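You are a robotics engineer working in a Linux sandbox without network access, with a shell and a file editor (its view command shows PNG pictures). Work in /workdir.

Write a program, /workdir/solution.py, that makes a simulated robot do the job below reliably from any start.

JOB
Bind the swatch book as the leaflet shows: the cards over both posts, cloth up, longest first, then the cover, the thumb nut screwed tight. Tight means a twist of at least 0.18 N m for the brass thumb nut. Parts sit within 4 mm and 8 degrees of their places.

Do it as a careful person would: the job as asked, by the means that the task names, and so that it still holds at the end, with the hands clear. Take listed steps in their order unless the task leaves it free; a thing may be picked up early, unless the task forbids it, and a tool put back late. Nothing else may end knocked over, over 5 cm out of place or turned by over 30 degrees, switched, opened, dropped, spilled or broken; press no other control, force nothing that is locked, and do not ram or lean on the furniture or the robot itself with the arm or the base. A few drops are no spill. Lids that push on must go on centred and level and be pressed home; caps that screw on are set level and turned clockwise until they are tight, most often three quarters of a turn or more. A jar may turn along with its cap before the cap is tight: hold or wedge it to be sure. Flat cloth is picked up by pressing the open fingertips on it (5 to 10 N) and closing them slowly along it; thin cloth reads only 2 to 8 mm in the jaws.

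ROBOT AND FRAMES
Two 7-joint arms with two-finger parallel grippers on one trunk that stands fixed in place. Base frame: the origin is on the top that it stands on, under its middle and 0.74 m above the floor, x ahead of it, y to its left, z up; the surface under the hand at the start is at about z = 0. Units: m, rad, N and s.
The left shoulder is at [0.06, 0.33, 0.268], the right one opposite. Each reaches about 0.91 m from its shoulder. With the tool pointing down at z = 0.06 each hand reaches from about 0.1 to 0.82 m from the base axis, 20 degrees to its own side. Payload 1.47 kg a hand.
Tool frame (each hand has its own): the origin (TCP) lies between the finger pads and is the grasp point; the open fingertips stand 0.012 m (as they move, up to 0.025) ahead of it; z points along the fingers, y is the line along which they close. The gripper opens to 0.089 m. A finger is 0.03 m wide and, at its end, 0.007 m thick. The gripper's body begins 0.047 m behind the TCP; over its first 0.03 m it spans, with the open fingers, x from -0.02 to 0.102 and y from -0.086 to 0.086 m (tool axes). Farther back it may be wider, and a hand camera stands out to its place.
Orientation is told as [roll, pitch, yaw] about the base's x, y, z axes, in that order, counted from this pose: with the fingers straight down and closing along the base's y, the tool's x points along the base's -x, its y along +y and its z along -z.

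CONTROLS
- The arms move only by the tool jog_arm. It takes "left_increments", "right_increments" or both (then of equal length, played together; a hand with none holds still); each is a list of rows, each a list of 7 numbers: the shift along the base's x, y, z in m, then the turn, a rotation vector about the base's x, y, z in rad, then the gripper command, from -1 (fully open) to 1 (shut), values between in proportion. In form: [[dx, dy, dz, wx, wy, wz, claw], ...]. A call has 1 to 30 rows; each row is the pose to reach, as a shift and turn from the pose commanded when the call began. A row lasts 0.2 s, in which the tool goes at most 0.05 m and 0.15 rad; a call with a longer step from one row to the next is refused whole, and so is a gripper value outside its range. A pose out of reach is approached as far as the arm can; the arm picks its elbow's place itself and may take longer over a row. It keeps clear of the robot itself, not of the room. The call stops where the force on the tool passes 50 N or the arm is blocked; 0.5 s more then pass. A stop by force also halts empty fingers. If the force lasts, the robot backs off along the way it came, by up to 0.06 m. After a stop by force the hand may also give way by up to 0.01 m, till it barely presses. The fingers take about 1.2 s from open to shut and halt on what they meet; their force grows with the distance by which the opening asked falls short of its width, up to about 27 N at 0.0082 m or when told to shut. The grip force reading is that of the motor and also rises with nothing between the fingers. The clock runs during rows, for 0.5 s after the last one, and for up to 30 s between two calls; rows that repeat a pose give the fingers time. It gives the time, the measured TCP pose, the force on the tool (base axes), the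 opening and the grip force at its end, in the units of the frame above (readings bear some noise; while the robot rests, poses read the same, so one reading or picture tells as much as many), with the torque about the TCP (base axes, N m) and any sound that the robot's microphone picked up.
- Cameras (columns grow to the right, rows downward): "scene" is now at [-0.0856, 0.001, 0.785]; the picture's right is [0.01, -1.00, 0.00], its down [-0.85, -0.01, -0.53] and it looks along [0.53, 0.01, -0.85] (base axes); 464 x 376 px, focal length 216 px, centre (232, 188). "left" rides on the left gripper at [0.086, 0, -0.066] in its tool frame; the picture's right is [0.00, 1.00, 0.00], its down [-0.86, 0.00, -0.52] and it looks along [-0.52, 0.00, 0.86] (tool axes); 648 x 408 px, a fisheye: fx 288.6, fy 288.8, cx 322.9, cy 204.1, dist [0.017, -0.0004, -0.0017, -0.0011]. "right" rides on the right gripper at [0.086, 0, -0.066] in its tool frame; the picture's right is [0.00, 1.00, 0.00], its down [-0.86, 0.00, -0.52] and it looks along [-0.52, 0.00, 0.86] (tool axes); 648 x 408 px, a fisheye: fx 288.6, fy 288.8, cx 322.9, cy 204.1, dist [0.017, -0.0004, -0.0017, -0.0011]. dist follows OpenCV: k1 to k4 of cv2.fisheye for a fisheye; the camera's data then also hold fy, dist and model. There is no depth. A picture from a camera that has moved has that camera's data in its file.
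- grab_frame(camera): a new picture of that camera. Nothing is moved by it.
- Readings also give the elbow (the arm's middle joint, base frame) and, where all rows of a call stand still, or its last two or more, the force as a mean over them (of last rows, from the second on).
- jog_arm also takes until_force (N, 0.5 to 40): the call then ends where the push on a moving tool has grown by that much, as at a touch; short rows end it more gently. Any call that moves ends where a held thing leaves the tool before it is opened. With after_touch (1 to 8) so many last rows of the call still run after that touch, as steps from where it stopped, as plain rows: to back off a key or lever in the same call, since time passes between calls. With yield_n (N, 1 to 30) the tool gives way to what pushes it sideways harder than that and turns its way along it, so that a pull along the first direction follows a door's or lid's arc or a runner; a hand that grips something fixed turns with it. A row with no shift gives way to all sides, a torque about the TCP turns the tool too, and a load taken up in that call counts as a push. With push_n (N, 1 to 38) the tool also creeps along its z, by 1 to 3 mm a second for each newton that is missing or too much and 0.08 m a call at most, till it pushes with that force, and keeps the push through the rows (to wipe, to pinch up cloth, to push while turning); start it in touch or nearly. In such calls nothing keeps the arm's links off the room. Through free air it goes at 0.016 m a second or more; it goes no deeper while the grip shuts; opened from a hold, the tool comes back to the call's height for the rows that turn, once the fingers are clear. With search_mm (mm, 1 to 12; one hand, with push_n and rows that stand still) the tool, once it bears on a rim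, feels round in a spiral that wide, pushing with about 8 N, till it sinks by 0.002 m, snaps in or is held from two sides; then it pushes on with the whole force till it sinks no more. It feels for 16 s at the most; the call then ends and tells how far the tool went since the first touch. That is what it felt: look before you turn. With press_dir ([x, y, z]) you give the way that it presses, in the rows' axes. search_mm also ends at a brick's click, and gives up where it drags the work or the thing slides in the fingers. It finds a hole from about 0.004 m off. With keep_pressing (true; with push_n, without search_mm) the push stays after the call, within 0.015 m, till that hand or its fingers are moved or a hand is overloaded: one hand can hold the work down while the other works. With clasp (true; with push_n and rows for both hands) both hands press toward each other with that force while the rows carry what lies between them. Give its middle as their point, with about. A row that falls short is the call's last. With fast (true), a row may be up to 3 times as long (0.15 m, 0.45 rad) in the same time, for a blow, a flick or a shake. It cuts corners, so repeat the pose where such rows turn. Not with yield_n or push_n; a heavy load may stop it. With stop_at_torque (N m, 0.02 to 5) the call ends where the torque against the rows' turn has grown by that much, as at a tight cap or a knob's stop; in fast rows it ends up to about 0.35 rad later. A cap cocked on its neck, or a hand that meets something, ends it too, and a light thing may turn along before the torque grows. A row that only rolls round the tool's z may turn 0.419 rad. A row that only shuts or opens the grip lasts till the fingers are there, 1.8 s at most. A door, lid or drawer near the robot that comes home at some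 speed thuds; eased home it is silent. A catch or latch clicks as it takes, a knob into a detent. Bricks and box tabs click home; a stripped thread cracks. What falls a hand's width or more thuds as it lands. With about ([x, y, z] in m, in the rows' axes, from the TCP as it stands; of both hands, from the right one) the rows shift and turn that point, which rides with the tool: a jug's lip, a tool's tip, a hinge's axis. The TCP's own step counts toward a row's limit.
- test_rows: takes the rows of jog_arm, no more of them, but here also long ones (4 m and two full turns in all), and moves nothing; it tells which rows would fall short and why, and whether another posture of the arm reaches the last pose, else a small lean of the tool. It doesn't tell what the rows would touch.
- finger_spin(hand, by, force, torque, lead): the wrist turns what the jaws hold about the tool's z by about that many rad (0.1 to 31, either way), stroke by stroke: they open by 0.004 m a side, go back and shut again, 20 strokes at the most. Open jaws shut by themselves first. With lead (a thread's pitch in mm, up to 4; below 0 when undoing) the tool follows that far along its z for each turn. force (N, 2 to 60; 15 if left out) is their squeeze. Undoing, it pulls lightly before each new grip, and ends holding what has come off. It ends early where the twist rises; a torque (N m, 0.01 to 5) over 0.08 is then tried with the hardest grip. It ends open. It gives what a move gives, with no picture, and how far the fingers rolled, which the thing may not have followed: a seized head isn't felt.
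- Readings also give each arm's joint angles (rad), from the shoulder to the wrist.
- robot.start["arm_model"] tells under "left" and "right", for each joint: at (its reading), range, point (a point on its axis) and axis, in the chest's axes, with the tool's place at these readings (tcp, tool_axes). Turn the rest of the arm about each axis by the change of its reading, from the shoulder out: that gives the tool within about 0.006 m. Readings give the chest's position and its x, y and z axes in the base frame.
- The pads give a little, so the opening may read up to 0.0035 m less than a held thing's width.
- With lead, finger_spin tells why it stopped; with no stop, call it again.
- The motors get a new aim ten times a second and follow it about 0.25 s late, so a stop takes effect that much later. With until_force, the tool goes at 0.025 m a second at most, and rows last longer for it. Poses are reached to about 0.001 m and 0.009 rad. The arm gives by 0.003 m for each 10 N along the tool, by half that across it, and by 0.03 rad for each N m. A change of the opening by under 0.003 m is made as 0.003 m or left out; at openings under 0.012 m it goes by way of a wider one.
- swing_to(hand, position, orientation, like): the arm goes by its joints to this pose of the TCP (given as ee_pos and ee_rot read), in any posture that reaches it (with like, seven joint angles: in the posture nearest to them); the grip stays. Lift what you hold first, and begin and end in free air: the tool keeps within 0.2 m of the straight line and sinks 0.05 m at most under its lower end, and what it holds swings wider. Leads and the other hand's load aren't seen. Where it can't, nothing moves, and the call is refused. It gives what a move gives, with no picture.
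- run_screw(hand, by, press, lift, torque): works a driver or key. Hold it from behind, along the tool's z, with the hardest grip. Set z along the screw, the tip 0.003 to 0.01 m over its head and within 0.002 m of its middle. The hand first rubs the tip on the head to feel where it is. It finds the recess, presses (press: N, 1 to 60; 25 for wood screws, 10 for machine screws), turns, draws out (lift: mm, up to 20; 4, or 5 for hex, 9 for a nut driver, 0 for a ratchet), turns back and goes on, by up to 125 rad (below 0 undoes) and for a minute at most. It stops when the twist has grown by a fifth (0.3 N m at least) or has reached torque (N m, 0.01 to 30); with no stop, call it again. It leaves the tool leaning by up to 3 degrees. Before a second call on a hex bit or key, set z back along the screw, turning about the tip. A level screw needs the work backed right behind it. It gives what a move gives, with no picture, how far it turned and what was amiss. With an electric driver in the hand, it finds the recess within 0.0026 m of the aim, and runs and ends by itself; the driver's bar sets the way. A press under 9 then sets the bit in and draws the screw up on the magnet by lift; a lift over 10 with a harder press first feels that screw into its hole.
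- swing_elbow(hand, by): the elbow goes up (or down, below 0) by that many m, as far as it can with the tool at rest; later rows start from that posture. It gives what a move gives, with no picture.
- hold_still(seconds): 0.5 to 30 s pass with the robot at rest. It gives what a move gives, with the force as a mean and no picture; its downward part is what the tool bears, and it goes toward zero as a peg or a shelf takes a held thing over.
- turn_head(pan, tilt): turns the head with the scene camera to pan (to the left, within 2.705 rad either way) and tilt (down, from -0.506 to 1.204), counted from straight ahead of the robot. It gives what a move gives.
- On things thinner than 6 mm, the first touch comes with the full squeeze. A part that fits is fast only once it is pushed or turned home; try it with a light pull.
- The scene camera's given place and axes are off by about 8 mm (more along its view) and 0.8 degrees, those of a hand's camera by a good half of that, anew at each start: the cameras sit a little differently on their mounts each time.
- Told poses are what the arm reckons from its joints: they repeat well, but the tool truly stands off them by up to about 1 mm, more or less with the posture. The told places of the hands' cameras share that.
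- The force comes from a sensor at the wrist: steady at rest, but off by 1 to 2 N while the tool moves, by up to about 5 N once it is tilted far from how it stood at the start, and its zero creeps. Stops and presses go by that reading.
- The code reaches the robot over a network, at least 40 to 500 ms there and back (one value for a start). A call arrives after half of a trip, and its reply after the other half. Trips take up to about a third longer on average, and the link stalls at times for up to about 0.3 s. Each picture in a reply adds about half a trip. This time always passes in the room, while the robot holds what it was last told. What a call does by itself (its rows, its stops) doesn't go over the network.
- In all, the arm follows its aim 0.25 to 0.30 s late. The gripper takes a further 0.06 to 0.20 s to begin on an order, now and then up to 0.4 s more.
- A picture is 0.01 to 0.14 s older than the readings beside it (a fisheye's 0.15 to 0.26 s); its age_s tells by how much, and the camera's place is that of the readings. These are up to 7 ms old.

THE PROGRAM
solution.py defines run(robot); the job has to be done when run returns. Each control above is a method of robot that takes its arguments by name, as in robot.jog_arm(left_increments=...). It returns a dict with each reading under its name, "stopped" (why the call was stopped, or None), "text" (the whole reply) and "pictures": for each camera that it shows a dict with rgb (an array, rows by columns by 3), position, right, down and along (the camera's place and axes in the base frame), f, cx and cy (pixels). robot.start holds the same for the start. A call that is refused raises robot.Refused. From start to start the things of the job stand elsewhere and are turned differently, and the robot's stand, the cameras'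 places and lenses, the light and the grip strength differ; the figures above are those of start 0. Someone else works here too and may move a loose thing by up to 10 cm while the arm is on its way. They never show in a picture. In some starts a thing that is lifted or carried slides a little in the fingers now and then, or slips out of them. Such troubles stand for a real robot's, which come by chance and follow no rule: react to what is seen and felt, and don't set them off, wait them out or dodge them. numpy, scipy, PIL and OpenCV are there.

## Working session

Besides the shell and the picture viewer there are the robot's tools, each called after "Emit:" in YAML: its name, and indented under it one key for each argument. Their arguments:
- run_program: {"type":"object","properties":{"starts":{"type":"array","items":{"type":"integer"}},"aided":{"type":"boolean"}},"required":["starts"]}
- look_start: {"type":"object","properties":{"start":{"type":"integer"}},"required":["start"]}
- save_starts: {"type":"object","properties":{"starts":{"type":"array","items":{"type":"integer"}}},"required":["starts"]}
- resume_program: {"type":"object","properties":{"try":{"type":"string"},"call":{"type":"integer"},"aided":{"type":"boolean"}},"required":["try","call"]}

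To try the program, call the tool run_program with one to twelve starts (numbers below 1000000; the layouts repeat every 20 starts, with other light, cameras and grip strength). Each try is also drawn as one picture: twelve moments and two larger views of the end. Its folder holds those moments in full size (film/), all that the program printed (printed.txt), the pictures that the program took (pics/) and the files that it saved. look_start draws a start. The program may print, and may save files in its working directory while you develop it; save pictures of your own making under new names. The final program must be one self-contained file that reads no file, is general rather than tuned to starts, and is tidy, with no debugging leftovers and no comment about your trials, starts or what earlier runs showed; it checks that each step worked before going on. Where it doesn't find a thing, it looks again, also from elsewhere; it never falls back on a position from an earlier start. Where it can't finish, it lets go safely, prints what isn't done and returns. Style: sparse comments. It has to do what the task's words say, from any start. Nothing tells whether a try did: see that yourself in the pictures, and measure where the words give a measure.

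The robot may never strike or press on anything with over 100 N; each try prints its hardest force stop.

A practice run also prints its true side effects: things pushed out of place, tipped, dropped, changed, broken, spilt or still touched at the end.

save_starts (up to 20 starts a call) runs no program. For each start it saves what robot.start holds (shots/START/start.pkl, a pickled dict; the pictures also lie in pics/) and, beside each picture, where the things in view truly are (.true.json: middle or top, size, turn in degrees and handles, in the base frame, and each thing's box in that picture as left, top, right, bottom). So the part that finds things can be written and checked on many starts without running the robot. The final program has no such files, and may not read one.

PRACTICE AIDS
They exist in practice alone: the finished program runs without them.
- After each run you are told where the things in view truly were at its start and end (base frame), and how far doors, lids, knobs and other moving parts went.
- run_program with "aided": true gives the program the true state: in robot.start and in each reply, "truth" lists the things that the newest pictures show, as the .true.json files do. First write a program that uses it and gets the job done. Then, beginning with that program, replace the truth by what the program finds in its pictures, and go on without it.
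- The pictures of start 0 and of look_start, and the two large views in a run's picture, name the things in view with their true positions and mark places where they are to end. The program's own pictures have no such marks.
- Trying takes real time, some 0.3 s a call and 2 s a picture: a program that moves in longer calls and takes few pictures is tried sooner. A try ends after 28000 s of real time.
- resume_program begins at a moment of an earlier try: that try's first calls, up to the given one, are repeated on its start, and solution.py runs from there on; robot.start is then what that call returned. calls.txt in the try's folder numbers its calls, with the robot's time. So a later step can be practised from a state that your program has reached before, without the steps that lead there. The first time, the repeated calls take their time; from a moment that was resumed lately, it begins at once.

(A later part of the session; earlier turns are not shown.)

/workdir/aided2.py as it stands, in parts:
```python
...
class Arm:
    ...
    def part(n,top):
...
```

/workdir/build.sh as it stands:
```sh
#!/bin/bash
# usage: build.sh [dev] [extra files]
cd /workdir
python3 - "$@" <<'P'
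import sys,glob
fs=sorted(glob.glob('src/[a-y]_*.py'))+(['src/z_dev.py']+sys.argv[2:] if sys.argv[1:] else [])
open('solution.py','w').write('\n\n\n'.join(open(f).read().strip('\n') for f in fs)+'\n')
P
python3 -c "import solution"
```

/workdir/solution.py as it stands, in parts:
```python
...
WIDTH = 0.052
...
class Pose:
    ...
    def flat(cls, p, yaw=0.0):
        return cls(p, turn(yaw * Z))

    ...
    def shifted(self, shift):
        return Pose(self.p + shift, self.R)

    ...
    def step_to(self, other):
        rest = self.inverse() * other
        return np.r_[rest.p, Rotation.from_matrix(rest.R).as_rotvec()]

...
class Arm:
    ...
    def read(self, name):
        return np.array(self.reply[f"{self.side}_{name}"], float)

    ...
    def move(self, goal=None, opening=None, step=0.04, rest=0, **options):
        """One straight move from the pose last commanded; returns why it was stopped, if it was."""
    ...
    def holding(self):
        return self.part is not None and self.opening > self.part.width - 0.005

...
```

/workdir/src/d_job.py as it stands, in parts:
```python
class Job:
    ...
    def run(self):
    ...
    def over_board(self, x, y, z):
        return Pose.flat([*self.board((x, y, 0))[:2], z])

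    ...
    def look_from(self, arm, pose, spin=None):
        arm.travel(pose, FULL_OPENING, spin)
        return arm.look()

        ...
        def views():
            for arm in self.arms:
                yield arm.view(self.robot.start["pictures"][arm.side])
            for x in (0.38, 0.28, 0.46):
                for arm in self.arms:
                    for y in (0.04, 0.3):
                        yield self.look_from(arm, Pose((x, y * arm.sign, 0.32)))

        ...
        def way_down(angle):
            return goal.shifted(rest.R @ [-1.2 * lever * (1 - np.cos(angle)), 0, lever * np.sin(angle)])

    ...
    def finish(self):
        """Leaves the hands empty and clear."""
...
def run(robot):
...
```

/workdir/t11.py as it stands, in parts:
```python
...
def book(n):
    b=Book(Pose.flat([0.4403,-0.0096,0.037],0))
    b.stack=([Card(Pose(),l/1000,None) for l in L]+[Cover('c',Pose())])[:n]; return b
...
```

```bash
cd /workdir && cat src/b_things.py
```

```text
class Part:
    """A loose part. Its face is UP or DOWN; either way its pose has z out of the side that lies uppermost."""
    width, grip_at, stands_on = WIDTH, -0.007, RISER_TOP

    def __init__(self, name, pose):
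        self.name, self.pose, self.face, self.missed = name, pose, UP, False
        self.home = Pose.flat([*pose.p[:2], self.stands_on + self.thick], pose.yaw)

    @property
    def extent(self):
        """Its front end, rear end and half width."""
        return HEAD, HEAD - self.length, self.width / 2

    def border(self, margin):
        front, rear, half = self.extent
        sides = box_edges(Z, front + margin, rear - margin, half + margin)
        return self.pose(np.vstack([line(a, b, 0)[:, :3] for a, b, _ in sides]))

    def underside(self):
        front, rear, half = self.extent
        return self.pose(patch(rear, front, -half, half, -self.thick, 0.004))


class Card(Part):
    thick = CARD_THICK

    def __init__(self, pose, length, cloth):
        super().__init__(f"the {length * 1000:.0f} mm card", pose)
        self.length, self.cloth, self.rivals = length, cloth, []

    @staticmethod
    def head(eye=None):
        w = WIDTH / 2
        return np.vstack([line((HEAD, -w + 0.002), (HEAD, w - 0.002), 0),
                          line((CLOTH, w - 0.002), (CLOTH, -w + 0.002), 0),
                          line((HEAD - 0.008, w), (CLOTH + 0.002, w), 1),
                          line((CLOTH + 0.002, -w), (HEAD - 0.008, -w), 1),
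                          arc(0, 0.0035, -1), arc(PIN, 0.003, -1)])

    def outline(self, eye):
        w, tail = WIDTH / 2, max(HEAD - self.length + 0.005, -0.09)
        return np.vstack([self.head(), line((CLOTH - 0.002, w), (tail, w), 0, spacing=0.006),
                          line((tail, -w), (CLOTH - 0.002, -w), 0, spacing=0.006)])

    @classmethod
    def find(cls, view):
        z = RISER_TOP + CARD_THICK
        spots = dark_spots(*view.plan(z))
        gaps = np.linalg.norm(spots[:, None] - spots[None], axis=-1)
        fits = []
        for i, j in zip(*np.nonzero((gaps > 0.017) & (gaps < 0.036))):
            height = np.clip(view.at[2] - (view.at[2] - z) * -PIN / gaps[i, j], 0, 0.09)
            front, rear = at_height(view, spots[i], height), at_height(view, spots[j], height)
            pose = Pose.flat(front, np.arctan2(*(front - rear)[1::-1]))
            if cls.has_head(view, pose):
                pose, support = settled(view, cls.head, pose)
                holes = Edges(view, cls.head()[-24:], pose, 2).support(pose)
                if support > 0.7 and holes > 0.7 and -0.015 < pose.p[2] < 0.11 and cls.has_head(view, pose):
                    fits.append((pose, support))
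        return distinct(view, fits)

    @staticmethod
    def has_head(view, pose):
        middle = view.seen_colours(pose(patch(-0.018, -0.006, -0.009, 0.009, cell=0.003)))
        if len(middle) < 20:
            return False
        white = np.median(middle, 0)
        halves = [np.vstack([middle, view.seen_colours(pose(patch(-0.027, 0.012, y, y + 0.012, cell=0.003)))])
                  for y in (-0.019, 0.007)]
        even = max(np.mean(np.abs(half - white).max(-1) < 0.25 * white.max()) for half in halves)
        bright = white[2] > 0.75 * np.percentile(view.image[::8, ::8, 2], 60)
        return even > 0.85 and bright and white[2] > 0.55 * white[0]

    @staticmethod
    def cloth_colour(view, pose):
        """The cloth's hue and lightness against the white of the head; None where that isn't in view."""
        cloth, white = (view.seen_colours(pose(np.vstack([patch(x, x + 0.004, y, y + 0.016, cell=0.001)
                                                          for y in (-0.022, 0.006)])))
                        for x in (CLOTH - 0.0065, CLOTH + 0.0025))
        if min(len(cloth), len(white)) < 80:
            return None
        red, green, blue = cloth.mean(0) / (white.mean(0) + 1)
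        return np.array([red - green, green - blue, (red + green + blue) / 12])

    @staticmethod
    def measure(view, pose):
        """The card's length, from where its long edges stop; None where that isn't in view."""
        strip = pose(patch(-0.17, CLOTH - 0.003, -0.03, 0.03, cell=0.001))[::-1]
        shade = np.log(cv2.blur(view.colours(strip), (1, 3)) + 20)
        steps = [shade[:, 6:9].mean(1) - shade[:, :3].mean(1), shade[:, -9:-6].mean(1) - shade[:, -3:].mean(1)]
        contrast = np.mean([np.linalg.norm(step, axis=-1) for step in steps], 0)
        ends = np.nonzero(np.convolve(contrast < 0.35 * np.median(contrast[:10]), np.ones(6), "valid") == 6)[0]
        if not len(ends) or not view.sees(strip[:ends[0] + 6]).all():
            return None
        across = np.linalg.norm(np.gradient(shade[:, 10:-10].mean(1), axis=0), axis=-1)
        first = max(ends[0] - 15, 0)
        return HEAD - CLOTH + 0.004 + 0.001 * (first + across[first:ends[0] + 4].argmax())

    def face_at(self, view, pose):
        """Which of its faces this card shows at pose; None if it is another thing."""
        cloth, length = self.cloth_colour(view, pose), self.measure(view, pose)
        if cloth is None or not self.has_head(view, pose):
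            return None
        if cloth[2] > 0.19 and cloth[0] < 0.05 and cloth[0] + cloth[1] < 0.05:
            return DOWN if length is None or abs(length - self.length) < 0.008 else None

        def unlikeness(card):
            longer = min(abs(length - card.length) / 0.008, 1) if length else 0
            elsewhere = np.linalg.norm(pose.p - card.pose.p) > 0.008
            return np.linalg.norm(cloth - card.cloth) / 0.05 + longer + 0.7 * elsewhere

        return UP if min(self.rivals, key=unlikeness) is self else None


class Cover(Part):
    length, thick, grip_at = WIDTH, COVER_THICK, -0.01

    @staticmethod
    def outline(eye):
        sides = box_edges(eye, HEAD, HEAD - WIDTH, WIDTH / 2)
        return np.vstack([line(a, b, -1, -COVER_THICK * facing, 0.002) for a, b, facing in sides])

    @staticmethod
    def ways(pose):
        middle = Pose((HEAD - WIDTH / 2) * X)
        return [pose * middle * Pose.flat((0, 0, 0), k * np.pi / 2) * middle.inverse() for k in range(4)]

    @classmethod
    def find(cls, view):
        fits = []
        for box in dark_boxes(view, RISER_TOP + COVER_THICK, WIDTH, WIDTH):
            pose, support = settled(view, cls.outline, box * Pose((WIDTH / 2 - HEAD) * X))
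            pose = max(cls.ways(pose), key=lambda way: cls.is_lettered(view, way) + 2 * cls.holes(view, way))
            whole = view.sees(pose(cls.outline(Z)[:, :3])).mean() > 0.9
            if whole and support > 0.65 and -0.015 < pose.p[2] < 0.11 and cls.face_at(view, pose):
                fits.append((pose, support))
        return distinct(view, fits)

    @staticmethod
    def holes(view, pose):
        return Edges(view, np.vstack([arc(0, 0.0035, 0), arc(PIN, 0.003, 0)]), pose, 2).support(pose)

    @staticmethod
    def is_lettered(view, pose):
        """Whether a gold line of print runs along the rear edge."""
        red, _, blue = view.colours(pose(patch(-0.032, -0.012, -0.02, 0.02, cell=0.001))).mean(1).T
        gold = red - blue
        return gold[:5].max() - np.median(gold[6:]) > 0.15 * (np.median(red[6:]) + 20)

    @classmethod
    def face_at(cls, view, pose):
        face = view.colours(pose(patch(-0.022, 0.012, -0.021, 0.021)))
        black, light = np.median(face, (0, 1)), np.percentile(view.image[::8, ::8].max(-1), 75)
        plain = np.mean(np.abs(face - black).max(-1) < 0.08 * light)
        if plain < 0.75 or black.max() > 0.55 * light or np.ptp(black) > 0.13 * light:
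            return None
        if cls.is_lettered(view, pose):
            return UP
        return DOWN if cls.holes(view, pose) > 0.55 else None


class Nut(Part):
    width = length = 2 * NUT_RADIUS
    thick, grip_at, stands_on = NUT_THICK, 0.0, BOARD_TOP
    extent = NUT_RADIUS, -NUT_RADIUS, NUT_RADIUS

    @staticmethod
    def lying(face):
        """Its outline when it lies with that face up; underneath it has a boss."""
        def outline(eye):
            near, radius = np.arctan2(eye[1], eye[0]), NUT_RADIUS - 0.0002
            top = 0 if face == UP else -BOSS_HEIGHT
            edges = [arc(0, radius, 0, top, count=36), arc(0, 0.0031, 0, count=16),
                     arc(0, radius, 0, top + BOSS_HEIGHT - NUT_THICK, near - 1.1, near + 1.1)]
            return np.vstack(edges + [arc(0, BOSS_RADIUS, 0, 0, near - 1.2, near + 1.2)] * (face == DOWN))
        return outline

    def outline(self, eye):
        return self.lying(self.face)(eye)

    @classmethod
    def find(cls, view):
        fits = []
        for spot in dark_spots(*view.plan(BOARD_TOP + NUT_THICK)):
            if cls.is_brass(view, Pose(spot)):
                starts = [Pose(at_height(view, spot, z + NUT_THICK)) for z in (BOARD_TOP, 0, 0.04, 0.06, 0.08)]
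                tries = [fit([view], cls.lying(face), start, RESTING) for start in starts for face in (UP, DOWN)]
                pose, support = next(f for f in tries if f[1] > max(other[1] for other in tries) - 0.03)
                if support > 0.7 and -0.005 < pose.p[2] < 0.12:
                    fits.append((Pose(pose.p), support))
        return distinct(view, fits)

    @staticmethod
    def is_brass(view, pose):
        ring = view.colours(pose(np.vstack([arc(0, r, 0)[:, :3] for r in (0.006, 0.009)])))
        brass = np.median(ring, 0)
        return brassiness(brass) > 0.4 and np.mean(np.abs(ring - brass).max(-1) < 0.25 * brass.max()) > 0.7

    @classmethod
    def face_at(cls, view, pose):
        if not cls.is_brass(view, pose):
            return None
        return max((UP, DOWN), key=lambda face: fit([view], cls.lying(face), pose, LEVEL)[1] + 0.02 * face)


class Book:
    extent = BOOK_HEAD, BOOK_HEAD - BOOK_LENGTH, BOOK_WIDTH / 2

    def __init__(self, pose):
        self.pose, self.stack = pose, []

    @property
    def height(self):
        return sum(part.thick for part in self.stack)

    def seat(self, part):
        return self.pose * Pose((self.height + part.thick) * Z)

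    def put_on(self, part):
        part.pose = self.seat(part)
        self.stack.append(part)

    @classmethod
    def rim(cls, eye):
        return np.vstack([line(a, b, -1, spacing=0.005) for a, b, _ in box_edges(eye, *cls.extent)])

    def posts(self, eye):
        low = self.height + 0.002 if self.stack else 0.015
        against_white = bool(self.stack) and isinstance(self.stack[-1], Card)
        edges = []
        for x, radius, high in ((0, 0.003, POST_HEIGHT - 0.002), (PIN, 0.0025, PIN_HEIGHT - 0.006)):
            aside = radius * unit(np.cross(Z, eye - x * X))
            if high > low:
                edges += [upright(x + s * aside[0], s * aside[1], low, high, -s * against_white) for s in (-1, 1)]
        return np.vstack(edges)

    @classmethod
    def find(cls, view):
        """The bare back with its posts."""
        def brass(pose):
            axes = [upright(x, 0, 0.02, high, 0)[:, :3] for x, high in ((0, POST_HEIGHT), (PIN, PIN_HEIGHT))]
            pixels = view.project(pose(np.vstack(axes)))
            nearby = pixels + np.mgrid[-2:3, -2:3].reshape(2, -1).T[:, None]
            return brassiness(view.sample(nearby)).max(0).mean()

        middle = Pose((BOOK_HEAD - BOOK_LENGTH / 2) * X)
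        fits = []
        for box in dark_boxes(view, BOOK_TOP, BOOK_WIDTH, BOOK_LENGTH):
            pose, support = fit([view], cls.rim, box * middle.inverse(), LEVEL)
            ways = [pose * middle * Pose.flat((0, 0, 0), yaw) * middle.inverse() for yaw in (0, np.pi)]
            without, pose = sorted(ways, key=brass)
            if support > 0.7 and brass(pose) > brass(without) + 0.05:
                fits.append((Pose.flat(at_height(view, pose.p, BOOK_TOP), pose.yaw), support))
        return distinct(view, fits)


def within(points, extent, margin=0.0):
    front, rear, half = extent
    x, y = points[..., 0], points[..., 1]
    return (x < front + margin) & (x > rear - margin) & (np.abs(y) < half + margin)


def calibrate(views):
    """Finds how the camera sits on its mount from the cards that several pictures show; None if they disagree."""
    corners = patch(CLOTH, HEAD, -WIDTH / 2, WIDTH / 2, cell=0.023).reshape(-1, 3)
    places, sightings = [], []
    for view in views:
        for pose in Card.find(view):
            gaps = [np.linalg.norm(pose.p[:2] - place[:2]) for place in places]
            if min(gaps, default=1) > 0.025:
                gaps.append(0)
                places.append([*pose.p, pose.yaw])
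            sightings.append([view, np.argmin(gaps), pose])
    if len(sightings) < len(places) + 8:
        return None

    def errors(values):
        mount, slack, at = values[:6], values[6:6 + 6 * len(views)], values[6 + 6 * len(views):].reshape(-1, 4)
        for view, own in zip(views, slack.reshape(-1, 6)):
            view.remount(mount + own * [3e-4, 3e-4, 3e-4, 1e-3, 1e-3, 1e-3])
        laid = [Pose.flat(place[:3], place[3])(corners) for place in at]
        seen = [(view.project(laid[i]) - pixels).ravel() / 0.4 for (view, i, _), pixels in zip(sightings, shown)]
        return np.concatenate([*seen, slack, (at[:, 2] - RISER_TOP - CARD_THICK) / 0.0002, mount / 0.03])

    values = np.r_[np.zeros(6 + 6 * len(views)), np.ravel(places)]
    for loss in ("soft_l1", "cauchy"):
        for sighting in sightings:
            view, _, pose = sighting
            sighting[2] = fit([view], Card.head, Pose.flat(pose.p, pose.yaw), LEVEL, (8, 4, 2, 2))[0]
        shown = [view.project(pose(corners)) for view, _, pose in sightings]
        rays = [view.axes @ (pose.p - view.at) for view, _, pose in sightings]
        values = least_squares(errors, values, loss=loss, x_scale="jac", max_nfev=25).x
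        scatter = np.median(np.abs(errors(values)))
        for view in views:
            view.remount(values[:6])
        for sighting, ray in zip(sightings, rays):
            view, _, pose = sighting
            sighting[2] = Pose(view.at + ray @ view.axes, pose.R)
    return values[:6] if scatter < 1 else None
```

```bash
cd /workdir && cat src/c_arm.py
```

```text
class Unfinished(Exception):
    pass


def tip_reach(opening):
    """How far the fingertips stand ahead of the TCP."""
    return np.interp(opening, [0.028, 0.042, 0.052, 0.056, 0.066, 0.089],
                     [0.0245, 0.0237, 0.0224, 0.0218, 0.0198, 0.012])


def camera_pose(picture):
    return Pose(picture["position"], np.array([picture[k] for k in ("right", "down", "along")]).T)


class Arm:
    """One arm. Its hand's pose is level, x away from its camera, when the fingers point straight down."""

    def __init__(self, robot, side):
        self.robot, self.side, self.reply = robot, side, robot.start
        self.sign = 1 if side == "left" else -1  # its own side, and the way in which its wrist has room
        self.aim, self.spin, self.claw = self.pose, self.pose.yaw, -1.0
        self.camera = self.pose.inverse() * camera_pose(robot.start["pictures"][side])
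        self.mount = np.zeros(6)
        self.part = self.held = None
        self.seen = False

    def read(self, name):
        return np.array(self.reply[f"{self.side}_{name}"], float)

    @property
    def pose(self):
        return Pose(self.read("ee_pos"), Rotation.from_euler("xyz", self.read("ee_rot")).as_matrix())

    @property
    def opening(self):
        return float(self.read("opening"))

    def view(self, picture):
        return View(picture, camera_pose(picture) * self.camera.inverse(), self.opening, self.mount)

    def look(self):
        return self.view(self.robot.grab_frame(camera=self.side)["pictures"][self.side])

    def move(self, goal=None, opening=None, step=0.04, rest=0, **options):
        """One straight move from the pose last commanded; returns why it was stopped, if it was."""
        start, goal = self.aim, goal or self.aim
        if opening is not None:
            self.claw = float(np.clip(1 - 2 * opening / FULL_OPENING, -1, 1))
        whole = np.r_[goal.p - start.p, Rotation.from_matrix(goal.R @ start.R.T).as_rotvec()]
        count = np.ceil(max(np.linalg.norm(whole[:3]) / step, np.linalg.norm(whole[3:]) / 0.14))
        count = int(np.clip(count, 1, 30 - rest))
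        rows = [[*(whole * min(k / count, 1)).tolist(), self.claw] for k in range(1, count + rest + 1)]
        self.reply = self.robot.jog_arm(**{f"{self.side}_increments": rows}, **options)
        stopped = self.reply["stopped"]
        self.spin += wrap(self.pose.yaw - self.spin)
        self.aim = goal
        if stopped and "line" in stopped:
            way = unit(whole[:3])
            self.aim = Pose(start.p + way * ((self.pose.p - start.p) @ way), goal.R)
        elif stopped or "push_n" in options or "short" in self.reply["text"] or not self.is_at(goal, 0.008):
            self.aim = self.pose
        return stopped

    def is_at(self, pose, tolerance=0.005):
        miss = self.pose.step_to(pose)
        return np.linalg.norm(miss[:3]) < tolerance and np.linalg.norm(miss[3:]) < 10 * tolerance

    def wait(self):
        self.reply = self.robot.hold_still(seconds=0.5)

    def rise(self, height=CARRY_HEIGHT, **options):
        if self.aim.p[2] < height - 0.003:
            return self.move(Pose([*self.aim.p[:2], height], self.aim.R), **options)

    def travel(self, goal, opening=None, spin=None):
        """Goes to goal over the top of everything, the wrist turning the way that it can. True if it got there."""
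        if self.rise(min(goal.p[2], CARRY_HEIGHT)):
            return False
        ways = [goal.yaw] if spin is None else [spin]
        if spin is None and goal.yaw * self.sign < -0.1:
            ways = [way for way in (goal.yaw, goal.yaw + 2 * np.pi * self.sign) if way * self.sign > -1.5]
        for way in ways:
            start, turned = self.aim, way - self.spin
            legs = int(abs(turned) // 2.5) + 1
            for share in np.arange(1, legs + 1) / legs:
                leg = Pose(start.p + share * (goal.p - start.p), turn((share - 1) * turned * Z) @ goal.R)
                if self.move(leg, opening, rest=2 * (share == 1)):
                    return False
            if self.is_at(goal):
                return True
        return False

    def grip(self, part):
        self.move(opening=0, rest=2)
        return -0.004 < self.opening - part.width < 0.003

    def take(self, part, pose):
        """Notes that the fingers have shut on part at pose, which centres it and sets it square to them."""
        held = self.pose.inverse() * pose
        askew = wrap(4 * held.yaw) / 4 if isinstance(part, Cover) else held.yaw
        square = turn(-askew * Z) @ held.R
        self.part, self.held = part, Pose([held.p[0], -square[1, 0] * np.mean(part.extent[:2]), held.p[2]], square)

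    def holding(self):
        return self.part is not None and self.opening > self.part.width - 0.005

    def let_go(self, opening):
        self.part = self.held = None
        for _ in range(3):
            self.move(opening=opening, rest=1)
            if self.opening > opening - 0.003:
                break
```

```bash
cd /workdir && head -c 29000 src/d_job.py
```

```text
class Job:
    def __init__(self, robot):
        self.robot = robot
        self.arms = [Arm(robot, side) for side in ("left", "right")]
        self.board, self.book, self.parts = None, None, []
        self.active = self.inspector = None

    def run(self):
        self.find_book()
        for arm in self.arms:
            self.park(arm)
        self.take_stock([view for arm in self.arms for view in self.calibrate(arm)])
        for part in self.parts:
            self.add(part)
            print(f"{part.name} is on")

    # Moving about

    def over_board(self, x, y, z):
        return Pose.flat([*self.board((x, y, 0))[:2], z])

    def park(self, arm):
        arm.travel(self.over_board(-0.09, 0.38 * arm.sign, 0.24), FULL_OPENING)

    def arm_for(self, point):
        """The arm on that side of the book, with the other one out of its way."""
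        beside = point[1] - self.board.p[1]
        if self.active and beside * self.active.sign > -0.03:
            return self.active
        return self.use(self.arms[int(beside < 0)])

    def use(self, arm):
        if self.active not in (None, arm):
            self.park(self.active)
        self.active = arm
        return arm

    def look_from(self, arm, pose, spin=None):
        arm.travel(pose, FULL_OPENING, spin)
        return arm.look()

    # Finding things

    def find_book(self):
        def views():
            for arm in self.arms:
                yield arm.view(self.robot.start["pictures"][arm.side])
            for x in (0.38, 0.28, 0.46):
                for arm in self.arms:
                    for y in (0.04, 0.3):
                        yield self.look_from(arm, Pose((x, y * arm.sign, 0.32)))

        for arm in self.arms:
            arm.rise(0.28)
        for view in views():
            for pose in Book.find(view):
                self.board, self.book = pose, Book(pose)
                return
        raise Unfinished("the book's back was not found")

    def calibrate(self, arm):
        """Looks over this arm's half of the board and finds from that how its camera truly sits."""
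        self.use(arm)
        views = []
        for rise in (0, 0.04):
            views += [self.look_from(arm, self.over_board(x, 0.17 * arm.sign, 0.26 + rise)) for x in (-0.1, -0.01)]
            for spin in np.linspace(0, 3.1, 4) * arm.sign:
                views.append(self.look_from(arm, self.over_board(-0.03, 0, 0.2 + rise) * Pose.flat((0, 0, 0), spin), spin))
            mount = calibrate(views)
            if mount is not None:
                arm.mount = mount
                self.board = self.book.pose = fit(views[-4:], Book.rim, self.book.pose, RESTING, (12, 8, 4, 2))[0]
                return views
        raise Unfinished(f"the {arm.side} camera could not be calibrated")

    def search_views(self, centre):
        """New pictures from ever more places around centre, then over the whole board."""
        spots = [centre + (x, y, 0) for x, y in ((-0.01, 0), (-0.1, 0), (0.04, 0.08), (0.04, -0.08))]
        spots += [self.board((x, y, 0)) for y in (0.3, 0.1, -0.1, -0.3) for x in (-0.02, -0.16)]
        for spot in spots:
            x = min(spot[0], self.board.p[0] + 0.06)
            yield self.look_from(self.arm_for(spot), Pose((max(x, 0.22), spot[1], 0.24)))

    def sightings(self, kind, view):
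        """Those before the leaflet, whose pictures show the parts as well."""
        return [pose for pose in kind.find(view) if self.board.inverse()(pose.p)[0] < BOARD_EXTENT[0] + 0.03]

    def take_stock(self, views):
        seen = {kind: [] for kind in (Card, Cover, Nut)}

        def note(view):
            for kind, sightings in seen.items():
                for pose in self.sightings(kind, view):
                    steep = unit(view.at - pose.p)[2]
                    if steep > 0.75 and (kind is not Cover or Cover.face_at(view, pose) == UP):
                        sightings.append((steep, view, pose))

        for view in views:
            note(view)
        more = self.search_views(self.book.pose.p)
        while True:
            cards = sort_cards(seen[Card])
            if len(cards) == CARD_COUNT and seen[Cover] and seen[Nut]:
                break
            view = next(more, None)
            if view is None:
                raise Unfinished(f"only {len(cards)} cards, {len(seen[Cover]) and 1} cover "
                                 f"and {len(seen[Nut]) and 1} nut were found")
            note(view)
        cover, nut = (max(seen[kind], key=lambda s: s[0])[2] for kind in (Cover, Nut))
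        self.parts = cards + [Cover("the cover", cover), Nut("the thumb nut", nut)]

    def others(self, part):
        return [other for other in self.parts if other is not part and other not in self.book.stack]

    def spot(self, view, part, faces=(UP, DOWN)):
        """Updates where and how part lies if the picture shows it, maybe only between its neighbours."""
        def candidates():
            for seen in (view, view.without([other.border(0.002) for other in self.others(part)])):
                pose, support = settled(seen, part.outline, part.pose)
                if support > 0.85 and np.linalg.norm(pose.p - part.pose.p) < 0.008:
                    yield seen, pose
                for pose in sorted(self.sightings(type(part), seen), key=lambda p: np.linalg.norm(p.p - part.pose.p)):
                    yield seen, pose

        for seen, pose in candidates():
            if (face := part.face_at(seen, pose)) in faces:
                part.pose, part.face = pose, face
                return True
        return False

    def search(self, part):
        if not any(self.spot(view, part) for view in self.search_views(part.pose.p)):
            raise Unfinished(f"{part.name} was not found")

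    def look_at_book(self, arm):
        return [self.look_from(arm, self.book.pose * Pose((0.025, y * arm.sign, CARRY_HEIGHT - BOOK_TOP)))
                for y in (-0.04, 0.04)]

    def measure_posts(self, arm, views):
        """Measures the posts with the arm that is to work on them. False if they aren't where they were."""
        level = Pose.flat([*self.book.pose.p[:2], BOOK_TOP], self.book.pose.yaw)
        spread = np.array([0.005, 0.005, 1e-5, 1e-4, 1e-4, 0.01])
        pose, support = fit(views, self.book.posts, level, spread, (7, 4, 3, 2, 2))
        if support > 0.5:
            self.book.pose, self.inspector = pose, arm
        return support > 0.5

    def find_book_again(self):
        top = self.book.stack[-1] if self.book.stack else None
        for view in self.search_views(self.book.pose.p):
            found = [p for p in type(top).find(view) if top.face_at(view, p) == UP] if top else Book.find(view)
            if found and abs(wrap(found[0].yaw - self.book.pose.yaw)) < 1:
                self.book.pose = Pose.flat([*found[0].p[:2], BOOK_TOP], found[0].yaw)
                return

    # Taking and carrying

    @staticmethod
    def tops(points, parts):
        """The height of the highest of these parts at each point."""
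        heights = [np.zeros(points.shape[:-1])]
        for part in parts:
            local = part.pose.inverse()(points)
            heights.append(part.pose(local * [1, 1, 0])[..., 2] * within(local, part.extent))
        return np.max(heights, 0)

    def floor(self, points, part):
        """The height of the highest known thing at each point, part itself aside."""
        on_board, on_book = self.board.inverse()(points), self.book.pose.inverse()(points)
        heights = [BOARD_TOP * within(on_board, BOARD_EXTENT), BOOK_TOP * within(on_board, Book.extent, FENCE_WIDTH),
                   (BOOK_TOP + POST_HEIGHT) * within(on_book, (0.003, PIN - 0.003, 0.003)),
                   self.tops(points, self.others(part) + self.book.stack)]
        for other in self.parts:
            front, rear, _ = other.extent
            if not isinstance(other, Nut):
                riser = front - RISER_INSET, rear + RISER_INSET, RISER_WIDTH / 2
                heights.append(RISER_TOP * within(other.home.inverse()(points), riser))
        return np.max(heights, 0)

    def plan_grip(self, part, pose):
        """For part at pose: the middle of the grip on its top, the opening before, and how deep the tips have room."""
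        if isinstance(part, Nut):
            wanted = part.thick - (0.002 if part.face == UP else 0.006)
            places = [pose * Pose.flat((0, 0, 0), yaw - pose.yaw) for yaw in (0, 0.5, -0.5, 1, -1, 1.5, -1.5)]
            costs = [0.0003 * abs(place.yaw) for place in places]
        else:
            wanted = part.thick + np.clip(PIN_HEIGHT - self.book.height - 0.006, 0, 0.007)
            front, rear, _ = part.extent
            best = part.grip_at if part.face == UP else rear + 0.01
            along = np.r_[best, np.arange(front, rear, -0.004)]
            places, costs = [pose * Pose(x * X) for x in along], list(0.02 * np.abs(along - best))
        if isinstance(part, Cover):
            places += [way * Pose(part.grip_at * X) for way in Cover.ways(pose)[1::2]]
            costs += [0.001 + 0.0001 * abs(place.yaw) for place in places[-2:]]
        plans, half = [], part.width / 2
        for gap in (0.009, 0.003):
            feet = np.vstack([patch(-0.016, 0.016, y, y + gap + 0.007) for y in (half + 0.001, -half - gap - 0.008)])
            for place, cost in zip(places, costs):
                top = place.leaning_at_most(0.3)
                room = np.min(top(feet)[..., 2] - self.floor(top(feet), part))
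                depth = min(wanted, room - 0.0015)
                plans.append((min(room, 0.0035) + 0.1 * depth + 0.05 * gap - cost, top, part.width + 2 * gap, depth))
        return max(plans, key=lambda plan: plan[0])[1:]

    def approach(self, arm, part):
        """Brings the hand over part, looking at it twice on the way. False if it isn't where it was."""
        for close in (False, True):
            planned = part.pose
            top, opening, _ = self.plan_grip(part, planned)
            if not close:
                arm.travel(Pose.flat([*top.p[:2], max(CARRY_HEIGHT, top.p[2] + 0.07)], top.yaw), opening)
            elif arm.move(top * Pose((tip_reach(part.width) + 0.02) * Z), opening, rest=2):
                return False
            view = arm.look()
            if not (self.spot(view, part) or close and fit([view], part.outline, planned, FREE)[1] > 0.7):
                arm.rise()
                self.search(part)
                return False
            if not close and np.linalg.norm(part.pose.p - part.home.p) > 0.01:
                for other in self.others(part):
                    if abs(other.pose.p[1] - part.pose.p[1]) < 0.13:
                        self.spot(view, other, [other.face])
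            if np.linalg.norm(planned.step_to(part.pose) * [1, 1, 1, 0.03, 0.03, 0.05 * (part.width == WIDTH)]) > 0.015:
                return False
        return True

    def pick(self, arm, part):
        """Takes part by its long edges. False if it isn't in the fingers afterwards."""
        if not self.approach(arm, part):
            return False
        top, opening, depth = self.plan_grip(part, part.pose)
        if depth < -0.002 and part.pose.tilt < 0.05 and self.drag_clear(arm, part):
            return False
        reach = tip_reach(part.width)
        advance = reach - tip_reach(opening)
        by_touch = depth < 0.005 or part.pose.tilt > 0.05 or part.missed
        goal = top * Pose((reach - max(depth, 0.005) - 0.015 * part.missed) * Z)
        arm.move(top * Pose((reach + 0.01) * Z), opening, until_force=4)
        if arm.move(goal * Pose(-advance * by_touch * Z), step=0.004, until_force=4):
            arm.move(arm.aim * Pose((advance + 0.0003) * Z))
        elif by_touch:
            arm.move(goal)
        deep = arm.pose.inverse()(top.p)[2] + reach > 0.0005 or part.pose.tilt > 0.05
        part.missed = not (deep and arm.grip(part))
        if part.missed:
            arm.let_go(opening)
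            return False
        arm.take(part, part.pose)
        return self.check_hold(arm)

    def drag_clear(self, arm, part):
        """Slides a part that leaves the fingers no room along its length, to where it does. False if it can't."""
        middle = part.pose * Pose(np.mean(part.extent[:2]) * X)
        for shift in sorted(np.arange(-0.16, 0.16, 0.01), key=abs):
            on_board = within(self.board.inverse()(middle(shift * X)), BOARD_EXTENT, -0.012)
            if on_board and self.plan_grip(part, part.pose * Pose(shift * X))[2] > 0:
                arm.move(middle * Pose((tip_reach(0) + 0.025) * Z), until_force=4)
                arm.move(opening=0, rest=1)
                arm.move(middle * Pose((tip_reach(0) - 0.004) * Z), step=0.004, until_force=3)
                shift += 0.005 * np.sign(shift)
                arm.move(arm.aim * Pose(shift * X), step=0.008, push_n=4)
                part.pose = part.pose * Pose(shift * X)
                arm.rise()
                return True
        return False

    def lift(self, arm):
        """Raises the held part, first drawing it out from under any that overhangs it."""
        under = arm.part.underside()
        if (self.tops(under, self.others(arm.part)) > under[..., 2] + arm.part.thick + 0.003).any():
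            rise = (RISER_TOP + 0.002 - under[..., 2].min()) * Z
            shifts = [rise + far * turn(way * Z) @ X
                      for far in np.arange(0.005, 0.08, 0.005) for way in np.arange(8) * np.pi / 4]
            for shift in shifts:
                if (self.floor(under + shift, arm.part) < (under + shift)[..., 2]).all():
                    arm.move(arm.aim.shifted(rise), step=0.004)
                    arm.move(arm.aim.shifted(1.1 * (shift - rise)), step=0.008, until_force=4)
                    break
        arm.rise(step=0.02, rest=2)

    def check_hold(self, arm):
        """Measures how the part sits in the fingers. False, with the fingers open again, if it is gone."""
        part = arm.part
        part.pose = arm.pose * arm.held
        if not arm.holding():
            arm.let_go(part.width + 0.018)
            return False
        view = arm.look()
        spread = np.array([0.002, 0.0005, 0.004, 0.01, 0.2, 0.005])

        def attempt(drop, pitch):
            pivot = (arm.held.p[2] - part.thick / 2) * Z
            guess = Pose(pivot - drop * Z, turn(-pitch * Y)) * Pose(-pivot) * arm.held
            return fit([view], part.outline, view.hand * guess, spread, (4, 3, 2, 2), masked=False)

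        pose, support = attempt(0, 0)
        for enough, pitches in ((0.75, (-0.1, 0, 0.07, 0.14, 0.22, 0.3)), (0.65, np.arange(0.4, 1.7, 0.12))):
            if support < enough:
                tries = [attempt(drop, pitch) for drop in (-0.003, 0, 0.003, 0.006, 0.009) for pitch in pitches]
                pose, support = max([(pose, support + 0.04)] + tries, key=lambda f: f[1])
        arm.seen = support > 0.55
        if arm.seen:
            arm.held, part.pose = view.hand.inverse() * pose, pose
        return True

    @staticmethod
    def well_held(arm, tilt, overlap):
        top = arm.held(arm.part.grip_at * X)
        square = arm.seen and arm.held.tilt < tilt and abs(arm.held.yaw) < 0.5
        return square and abs(top[0]) < 0.012 and top[2] + tip_reach(arm.part.width) > overlap

    def free_rest(self, arm):
        """The nearest place that the held part or an earlier one came from, if nothing else lies there now."""
        part = arm.part
        rests = [part.home] + [other.home.shifted((part.thick - other.thick) * Z) for other in self.book.stack]
        under = part.pose.inverse()(part.underside())

        def cost(rest):
            blocked = self.tops(rest(under), self.others(part)).max() > rest.p[2] - part.thick
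            return np.linalg.norm(rest.p - arm.pose.p) + blocked - (rest.p[1] - self.board.p[1]) * arm.sign

        return min(rests, key=cost)

    def put_back(self, arm):
        """Lays the held part down where it can be taken anew; one that hangs askew is drawn level as it lands."""
        part, rest = arm.part, self.free_rest(arm)
        held = arm.held.leaning_at_most(0.25)
        goal = rest * held.inverse()
        droop = max(np.arcsin(np.clip(arm.held.R[2, 0], -1, 1)) - 0.25, 0)
        lever = -arm.held(part.extent[1] * X)[0] / np.cos(droop + 0.25) if droop else 0

        def way_down(angle):
            return goal.shifted(rest.R @ [-1.2 * lever * (1 - np.cos(angle)), 0, lever * np.sin(angle)])

        over = way_down(droop).shifted(0.015 * Z)
        arm.travel(Pose([*over.p[:2], max(CARRY_HEIGHT, over.p[2], arm.aim.p[2])], goal.R))
        if arm.holding():
            arm.move(over, step=0.02)
        for angle in np.append(np.arange(droop, 0, -0.3), 0):
            if not arm.holding() or arm.move(way_down(angle).shifted(-0.002 * Z), step=0.004, until_force=4 + 6 * droop):
                break
        part.pose = rest if arm.holding() else arm.pose * arm.held
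        arm.let_go(part.width + 0.012)
        arm.rise()

    def turn_over(self, giver):
        """Passes a part that was taken face down to the other hand, which takes it from the other side.
        Returns the arm that has it then."""
        part, taker = giver.part, self.arms[giver.sign > 0]
        meeting = Pose((0.46, self.board.p[1], 0.3))
        for arm, apart in ((giver, 0.02), (taker, 0.1)):
            arm.travel(meeting.shifted(0.2 * arm.sign * Y))
            arm.move(meeting * Pose(apart * arm.sign * Y, turn(-arm.sign * np.pi / 2 * X)), rest=2)
        passed = False
        if self.check_hold(giver) and giver.seen:
            upright = part.pose * Pose(-part.thick * Z, turn(np.pi * X))
            x, _, z = upright.inverse()(giver.pose(-tip_reach(part.width) * Z))
            if isinstance(part, Nut):
                tips = (z + 0.0015) * Z
            else:
                tips = (x + 0.034 * np.sign(np.mean(part.extent[:2]) - x)) * X - (part.thick + 0.005) * Z
            goal = upright * Pose(tips + tip_reach(part.width) * Z)
            taker.move(goal * Pose(0.03 * Z), part.width + 0.018, rest=2)
            if taker.is_at(goal * Pose(0.03 * Z)):
                taker.move(goal, step=0.004, until_force=4)
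                passed = taker.is_at(goal, 0.003) and taker.grip(part)
        if passed:
            taker.take(part, upright)
            part.face = UP
        holder, other = (taker, giver) if passed else (giver, taker)
        other.let_go(part.width + 0.018)
        other.move(other.aim * Pose(0.08 * Z))
        self.park(other)
        self.active = holder
        holder.move(meeting.shifted(0.1 * holder.sign * Y))
        return holder

    # Putting together

    def add(self, part):
        for attempt in range(16):
            arm = self.arm_for(part.pose.p)
            if self.inspector is not arm and not self.measure_posts(arm, self.look_at_book(arm)):
                if not within(self.book.pose.inverse()(part.pose.p), Book.extent, 0.03):
                    self.find_book_again()
                    self.measure_posts(self.use(arm), self.look_at_book(arm))
            if not self.pick(arm, part):
                continue
            self.lift(arm)
            if not self.check_hold(arm):
                continue
            ready = self.inspector is arm and self.well_held(arm, 0.07, 0.007)
            if part.face == DOWN and abs(arm.held.yaw) < 0.5:
                arm = self.turn_over(arm)
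            elif part.face == UP and (ready or attempt > 8):
                self.thread(arm)
                if not arm.part and (self.screw if isinstance(part, Nut) else self.check_seated)(arm, part):
                    return
                self.inspector = None
            if arm.part and self.check_hold(arm):
                self.put_back(arm)
        raise Unfinished(f"{part.name} would not go on")

    def thread(self, arm):
        """Lowers the held part over the posts and lets it go there. It stays in the hand if it won't go on."""
        part = arm.part

        def above(clearance):
            return self.book.pose * Pose((POST_HEIGHT + part.thick + clearance) * Z)

        for _ in range(3):
            arm.travel(above(0.025) * arm.held.inverse())
            if not self.check_hold(arm) or not self.well_held(arm, 0.22, 0.002):
                return
            arm.move(above(0.018) * arm.held.inverse(), until_force=4)
            for clearance in (0.013, 0.009, 0.006, 0.003):
                miss = (above(clearance).p - (arm.pose * arm.held).p) * [0.6, 0.6, 0]
                goal = above(clearance) * arm.held.inverse()
                if not arm.holding() or arm.move(Pose([*(arm.aim.p + miss)[:2], goal.p[2]], goal.R), until_force=4):
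                    break
            down = self.lower(arm)
            if not self.check_hold(arm):
                return
            if down and self.is_down(arm):
                arm.let_go(part.width + 0.012)
                arm.rise()
                return
            arm.rise(step=0.01)
            if not self.check_hold(arm):
                return

    def is_down(self, arm):
        part = arm.part
        x, y, z = self.book.pose.inverse()((arm.pose * arm.held).p)
        if isinstance(part, Nut):
            return np.hypot(x, y) < 0.004 and z - part.thick < POST_HEIGHT - 0.004
        tips = arm.pose(np.array([[-0.015, 0, -tip_reach(part.width)], [0.015, 0, -tip_reach(part.width)]]))
        lowest = min(self.book.pose.inverse()(tips)[:, 2].min(), z - part.thick)
        return np.hypot(x, y) < 0.004 and lowest < self.book.height + 0.003

    def lower(self, arm):
        """Goes down till the part is well over the posts, feeling for the holes where it bears on a tip."""
        part, free = arm.part, arm.read("force")[2]
        for _ in range(4):
            if not arm.holding():
                return False
            drop = (arm.pose * arm.held).p[2] - self.book.seat(part).p[2] + 0.002
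            arm.move(arm.aim.shifted(-drop * Z), step=0.004, until_force=4)
            if self.is_down(arm):
                return True
            if arm.holding():
                arm.move(Pose([*arm.aim.p[:2], arm.pose.p[2] - 0.002], arm.aim.R), rest=2)
            if arm.holding() and arm.read("force")[2] - free > 3 and not self.is_down(arm):
                arm.move(rest=1, push_n=5, search_mm=3)
        return False

    def on_top(self, views, part):
        """Where part is if it is over both posts: its offset from its seat."""
        seat = self.book.seat(part)
        fits = []
        for height in (0, 0.004, 0.008, 0.013, 0.019, 0.026, 0.034):
            fits.append(fit(views, part.outline, seat * Pose(height * Z), FREE))
            if fits[-1][1] > 0.75:
                break
        pose, support = max(fits, key=lambda f: f[1])
        offset = seat.step_to(pose)
        there = support > 0.5 and np.linalg.norm(offset[:2]) < 0.003 and offset[2] > -0.005
        part.pose = pose if there else part.pose
        return offset if there and any(part.face_at(view, pose) == UP for view in views) else None

    def check_seated(self, arm, part):
        for _ in range(3):
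            views = self.look_at_book(arm)
            offset = self.on_top(views, part)
            if offset is None or abs(offset[5]) > 0.06:
                return False
            if offset[2] < 0.002 and np.linalg.norm(offset[3:5]) < 0.04:
                self.book.put_on(part)
                self.inspector = None
                self.measure_posts(arm, views)
                return True
            self.press_home(arm, part)
        return False

    def press_home(self, arm, part):
        """Pushes a part that hangs on the posts down, a fingertip on either side of them."""
        goal = self.book.seat(part) * Pose((PIN / 2, 0, tip_reach(0.028) - 0.002))
        if arm.travel(Pose([*goal.p[:2], CARRY_HEIGHT], goal.R), 0.028):
            arm.move(goal, step=0.004, until_force=6)
        arm.rise()

    def screw(self, arm, nut):
        """Turns the nut tight, stroke by stroke. False if it isn't on the post."""
        offset = self.on_top(self.look_at_book(arm), nut)
        if offset is None:
            return False
        first, last = (0.1, -2.9) if arm.sign < 0 else (2.9, -0.1)
        height = min(offset[2], POST_HEIGHT - THREAD_LEAD_IN - self.book.height)
        opening, torques = nut.width + 0.014, [0, 0]

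        def hand(spin):
            lift = max(height, 0) + 0.003 + tip_reach(nut.width)
            return self.book.pose * Pose.flat((self.book.height + lift) * Z, spin - self.book.pose.yaw)

        arm.travel(Pose([*hand(first).p[:2], CARRY_HEIGHT], hand(first).R), opening, first)
        for _ in range(22):
            arm.move(hand(first), step=0.01, rest=1)
            zero = self.twist(arm)
            if not arm.grip(nut):
                break
            height -= (first - last) * THREAD_PITCH / (2 * np.pi)
            if arm.move(hand(last), stop_at_torque=0.1) or self.twist(arm, 1) - zero > 0.1:
                torques.append(self.tighten(arm, zero))
            arm.let_go(opening)
            if torques[-1] >= TIGHT or min(torques[-2:]) >= TIGHT_ENOUGH:
                break
        arm.let_go(opening)
        arm.rise()
        offset = self.on_top(self.look_at_book(arm), nut)
        if offset is None:
            return False
        torque = max(torques)
        if torque < TIGHT_ENOUGH or offset[2] > 0.002:
            raise Unfinished(f"the thumb nut is not tight ({torque:.2f} N m, {offset[2] * 1000:.0f} mm over the cover)")
        self.book.put_on(nut)
        print(f"the thumb nut is tightened with {torque:.2f} N m")
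        return True

    @staticmethod
    def twist(arm, readings=2):
        values = [arm.read("wrist_torque")[2]]
        for _ in range(readings - 1):
            arm.wait()
            values.append(arm.read("wrist_torque")[2])
        return np.mean(values)

    def tighten(self, arm, zero):
        """Turns on in small steps till the twist is enough or grows no more; returns what it came to."""
        torques = [self.twist(arm) - zero]
        while len(torques) < 3 or np.mean(torques[-3:]) < TIGHT and len(torques) < 16:
            arm.move(Pose(arm.aim.p, turn(-0.07 * Z) @ arm.aim.R), rest=1)
            torques.append(self.twist(arm) - zero)
            if len(torques) > 5 and np.mean(torques[-3:]) < np.mean(torques[-6:-3]) + 0.015:
                break
        return np.mean(torques[-3:])

    def finish(self):
        """Leaves the hands empty and clear."""
        for arm in self.arms:
            if arm.holding():
                self.put_back(arm)
            elif arm.claw > 0.9:
                arm.let_go(WIDTH + 0.012)
            arm.rise()
            if self.book:
                self.park(arm)


def sort_cards(sightings):
    """The different cards among (steepness, view, pose), longest first."""
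    groups = []
    for _, view, pose in sorted(sightings, key=lambda s: -s[0]):
        group = next((g for g in groups if np.linalg.norm(g[0][1].p[:2] - pose.p[:2]) < 0.012), None)
        if group is None:
            groups.append(group := [])
        group.append((view, pose))
    cards = []
    for group in sorted(groups, key=len, reverse=True):
        lengths = [length for view, pose in group if (length := Card.measure(view, pose))]
        cloths = [cloth for view, pose in group if (cloth := Card.cloth_colour(view, pose)) is not None]
        if lengths and cloths and all(abs(np.median(lengths) - card.length) > 0.005 for card in cards):
            cards.append(Card(group[0][1], np.median(lengths), np.median(cloths, 0)))
    for card in cards:
        card.rivals = cards
    return sorted(cards, key=lambda card: -card.length)


def run(robot):
    job = Job(robot)
    try:
        job.run()
    except (Unfinished, robot.Refused) as trouble:
        left = [part.name for part in job.parts if part not in job.book.stack] or ["the whole job"]
        print(f"Stopped: {trouble}. Not done: {', '.join(left)}.")
    finally:
        job.finish()
```

```bash
cd /workdir && tail -c +29001 src/d_job.py
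```

```text
(no output)
```

```bash
cd /workdir && python3 - <<'P'
s=open('src/d_job.py').read()
old=s[s.index("def run(robot):"):]
new='''def run(robot):
    job = Job(robot)
    try:
        job.run()
    except Exception as trouble:
        left = [part.name for part in job.parts if part not in job.book.stack] or ["the whole job"]
        print(f"Stopped: {trouble}. Not done: {', '.join(left)}.")
    try:
        job.finish()
    except robot.Refused as trouble:
        print(f"The hands could not be cleared: {trouble}")
'''
s=s.replace(old,new)
s=s.replace('''                views.append(self.look_from(arm, self.over_board(-0.03, 0, 0.2 + rise) * Pose.flat((0, 0, 0), spin), spin))
''','''                turned = self.over_board(-0.03, 0, 0.2 + rise) * Pose.flat((0, 0, 0), spin)
                views.append(self.look_from(arm, turned, spin))
''')
s=s.replace('''            if np.linalg.norm(planned.step_to(part.pose) * [1, 1, 1, 0.03, 0.03, 0.05 * (part.width == WIDTH)]) > 0.015:
                return False
''','''            levers = [1, 1, 1, 0.03, 0.03, 0 if isinstance(part, Nut) else 0.05]
            if np.linalg.norm(planned.step_to(part.pose) * levers) > 0.015:
                return False
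''')
s=s.replace('''        for angle in np.append(np.arange(droop, 0, -0.3), 0):
            if not arm.holding() or arm.move(way_down(angle).shifted(-0.002 * Z), step=0.004, until_force=4 + 6 * droop):
                break
''','''        for angle in np.append(np.arange(droop, 0, -0.3), 0):
            lower = way_down(angle).shifted(-0.002 * Z)
            if not arm.holding() or arm.move(lower, step=0.004, until_force=4 + 6 * droop):
                break
''')
open('src/d_job.py','w').write(s)
P
./build.sh && awk 'length>120{print FILENAME": "FNR": "length}' solution.py; cat src/z_dev.py; python3 - <<'P'
import ast,collections
src=open('/workdir/solution.py').read()
t=ast.parse(src)
names=collections.Counter()
for n in ast.walk(t):
    if isinstance(n,ast.Name) and isinstance(n.ctx,ast.Load): names[n.id]+=1
    if isinstance(n,ast.Attribute) and isinstance(n.ctx,ast.Load): names[n.attr]+=1
for n in ast.walk(t):
    if isinstance(n,(ast.FunctionDef,ast.ClassDef)) and not names[n.name] and not n.name.startswith('__'): print('unused def',n.name)
    if isinstance(n,ast.Attribute) and isinstance(n.ctx,ast.Store) and not names[n.attr]: print('unused attr',n.attr,n.lineno)
for f in ast.walk(t):
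    if isinstance(f,ast.FunctionDef):
        st={n.id for n in ast.walk(f) if isinstance(n,ast.Name) and isinstance(n.ctx,ast.Store)}|{a.arg for a in f.args.args}
        ld={n.id for n in ast.walk(f) if isinstance(n,ast.Name) and isinstance(n.ctx,ast.Load)}
        u=st-ld-{'_','self','cls'}
        if u: print(f.name,u)
for n in t.body:
    if isinstance(n,ast.Assign):
        for x in ast.walk(n):
            if isinstance(x,ast.Name) and isinstance(x.ctx,ast.Store) and not names[x.id]: print('unused const',x.id)
P
```

```text
import pickle as _pk, sys as _sys, time as _time
_LOG=[]; _OUT=[]; _T={}; _ST={'t':0,'n':0}
np.set_printoptions(precision=2,suppress=True,linewidth=250)
def _who():
    f=_sys._getframe(2); n=[]
    while f and len(n)<3:
        if f.f_code.co_name not in('move','w','look','<listcomp>','<genexpr>','look_from'): n.append(f.f_code.co_name)
        f=f.f_back
    return '<'.join(n)
def _P(p): return None if p is None else '%s|%s'%(p.p*1000,np.degrees(Rotation.from_matrix(p.R).as_rotvec()))
def _fmt(r):
    if isinstance(r,Pose): return _P(r)
    if isinstance(r,np.ndarray) and r.shape==(6,): return str(r*[1000,1000,1000,57.3,57.3,57.3])
    if isinstance(r,(tuple,list)): return '('+', '.join(_fmt(x) for x in r)+')'
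    if isinstance(r,(float,np.floating)): return '%.4f'%r
    return '' if isinstance(r,(View,Arm)) else str(r)
class _Robot:
    def __init__(s,r): s._r=r; s.start=r.start; s.Refused=r.Refused
    def __getattr__(s,name):
        def w(**kw):
            r=getattr(s._r,name)(**kw); _ST['n']+=1; _ST['t']=r.get('time_s',_ST['t'])
            for t in r.get('truth',[]): _T[t['name']]=t
            if name=='jog_arm':
                sd='left' if 'left_increments' in kw else 'right'
                _LOG.append('%d %.1f %s %s %s rot%s F%s T%s op%.1f %s %s'%(_ST['n'],r['time_s'],_who(),sd[0],np.array(r[sd+'_ee_pos'])*1000,r[sd+'_ee_rot'],r[sd+'_force'],r[sd+'_wrist_torque'],r[sd+'_opening']*1000,[k for k in kw if 'incr' not in k],(str(r['stopped'])[:70] if r['stopped'] else '')+r['text'].split('head pan')[1][22:].replace('\n',' / ')[:130]))
            return r
        return w
_look=Arm.look
def _look2(s):
    v=_look(s); _OUT.append(dict(n=_ST['n'],tag=_who(),side=s.side,pic=v.picture,hand=(v.hand.p,v.hand.R),opening=s.opening,mount=s.mount.copy(),held=s.held and (s.held.p,s.held.R),part=s.part and s.part.name,truth=dict(_T)))
    _LOG.append('%d   pic %d %s drift %s'%(_ST['n'],len(_OUT)-1,_who(),(v.hand.p-s.pose.p)*1000)); return v
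Arm.look=_look2
_fit=fit
def fit(*a,**k):
    r=_fit(*a,**k); _ST['sup']=r[1]; _ST['best']=max(_ST.get('best',0),r[1]); _ST['fits']=_ST.get('fits',0)+1; return r
def _trace(name,extra):
    f=getattr(Job,name)
    def w(s,*a,**k):
        _ST['best']=0; _ST['fits']=0; r=f(s,*a,**k)
        _LOG.append('%d ## %s -> %s %s (best %.2f of %d)'%(_ST['n'],name,_fmt(r),extra(s,*a),_ST['best'],_ST['fits'])); return r
    setattr(Job,name,w)
_trace('measure_posts',lambda s,a,v:a.side+' '+_P(s.book.pose)+' sup %.2f'%_ST['sup'])
_trace('calibrate',lambda s,a:_fmt(a.mount)+_P(s.book.pose))
_trace('take_stock',lambda s,v:'\n'+'\n'.join('   %s %s'%(p.name,_P(p.pose)) for p in s.parts))
_trace('spot',lambda s,v,p,*f:p.name+' face %d '%p.face+_P(p.pose))
_trace('check_hold',lambda s,a:_P(a.held))
_trace('on_top',lambda s,v,p:p.name)
_trace('lower',lambda s,a:_P(a.held and s.book.pose.inverse()*a.pose*a.held))
for _n in('pick','put_back','press_home','search','drag_clear','turn_over','find_book_again','tighten','add'): _trace(_n,lambda *a:'')
_run=run
def run(robot):
    try: _run(_Robot(robot))
    finally:
        open('log.txt','w').write('\n'.join(_LOG)+'\n'); _pk.dump(_OUT,open('out.pkl','wb'))
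head {'eye'}
outline {'eye'}
```

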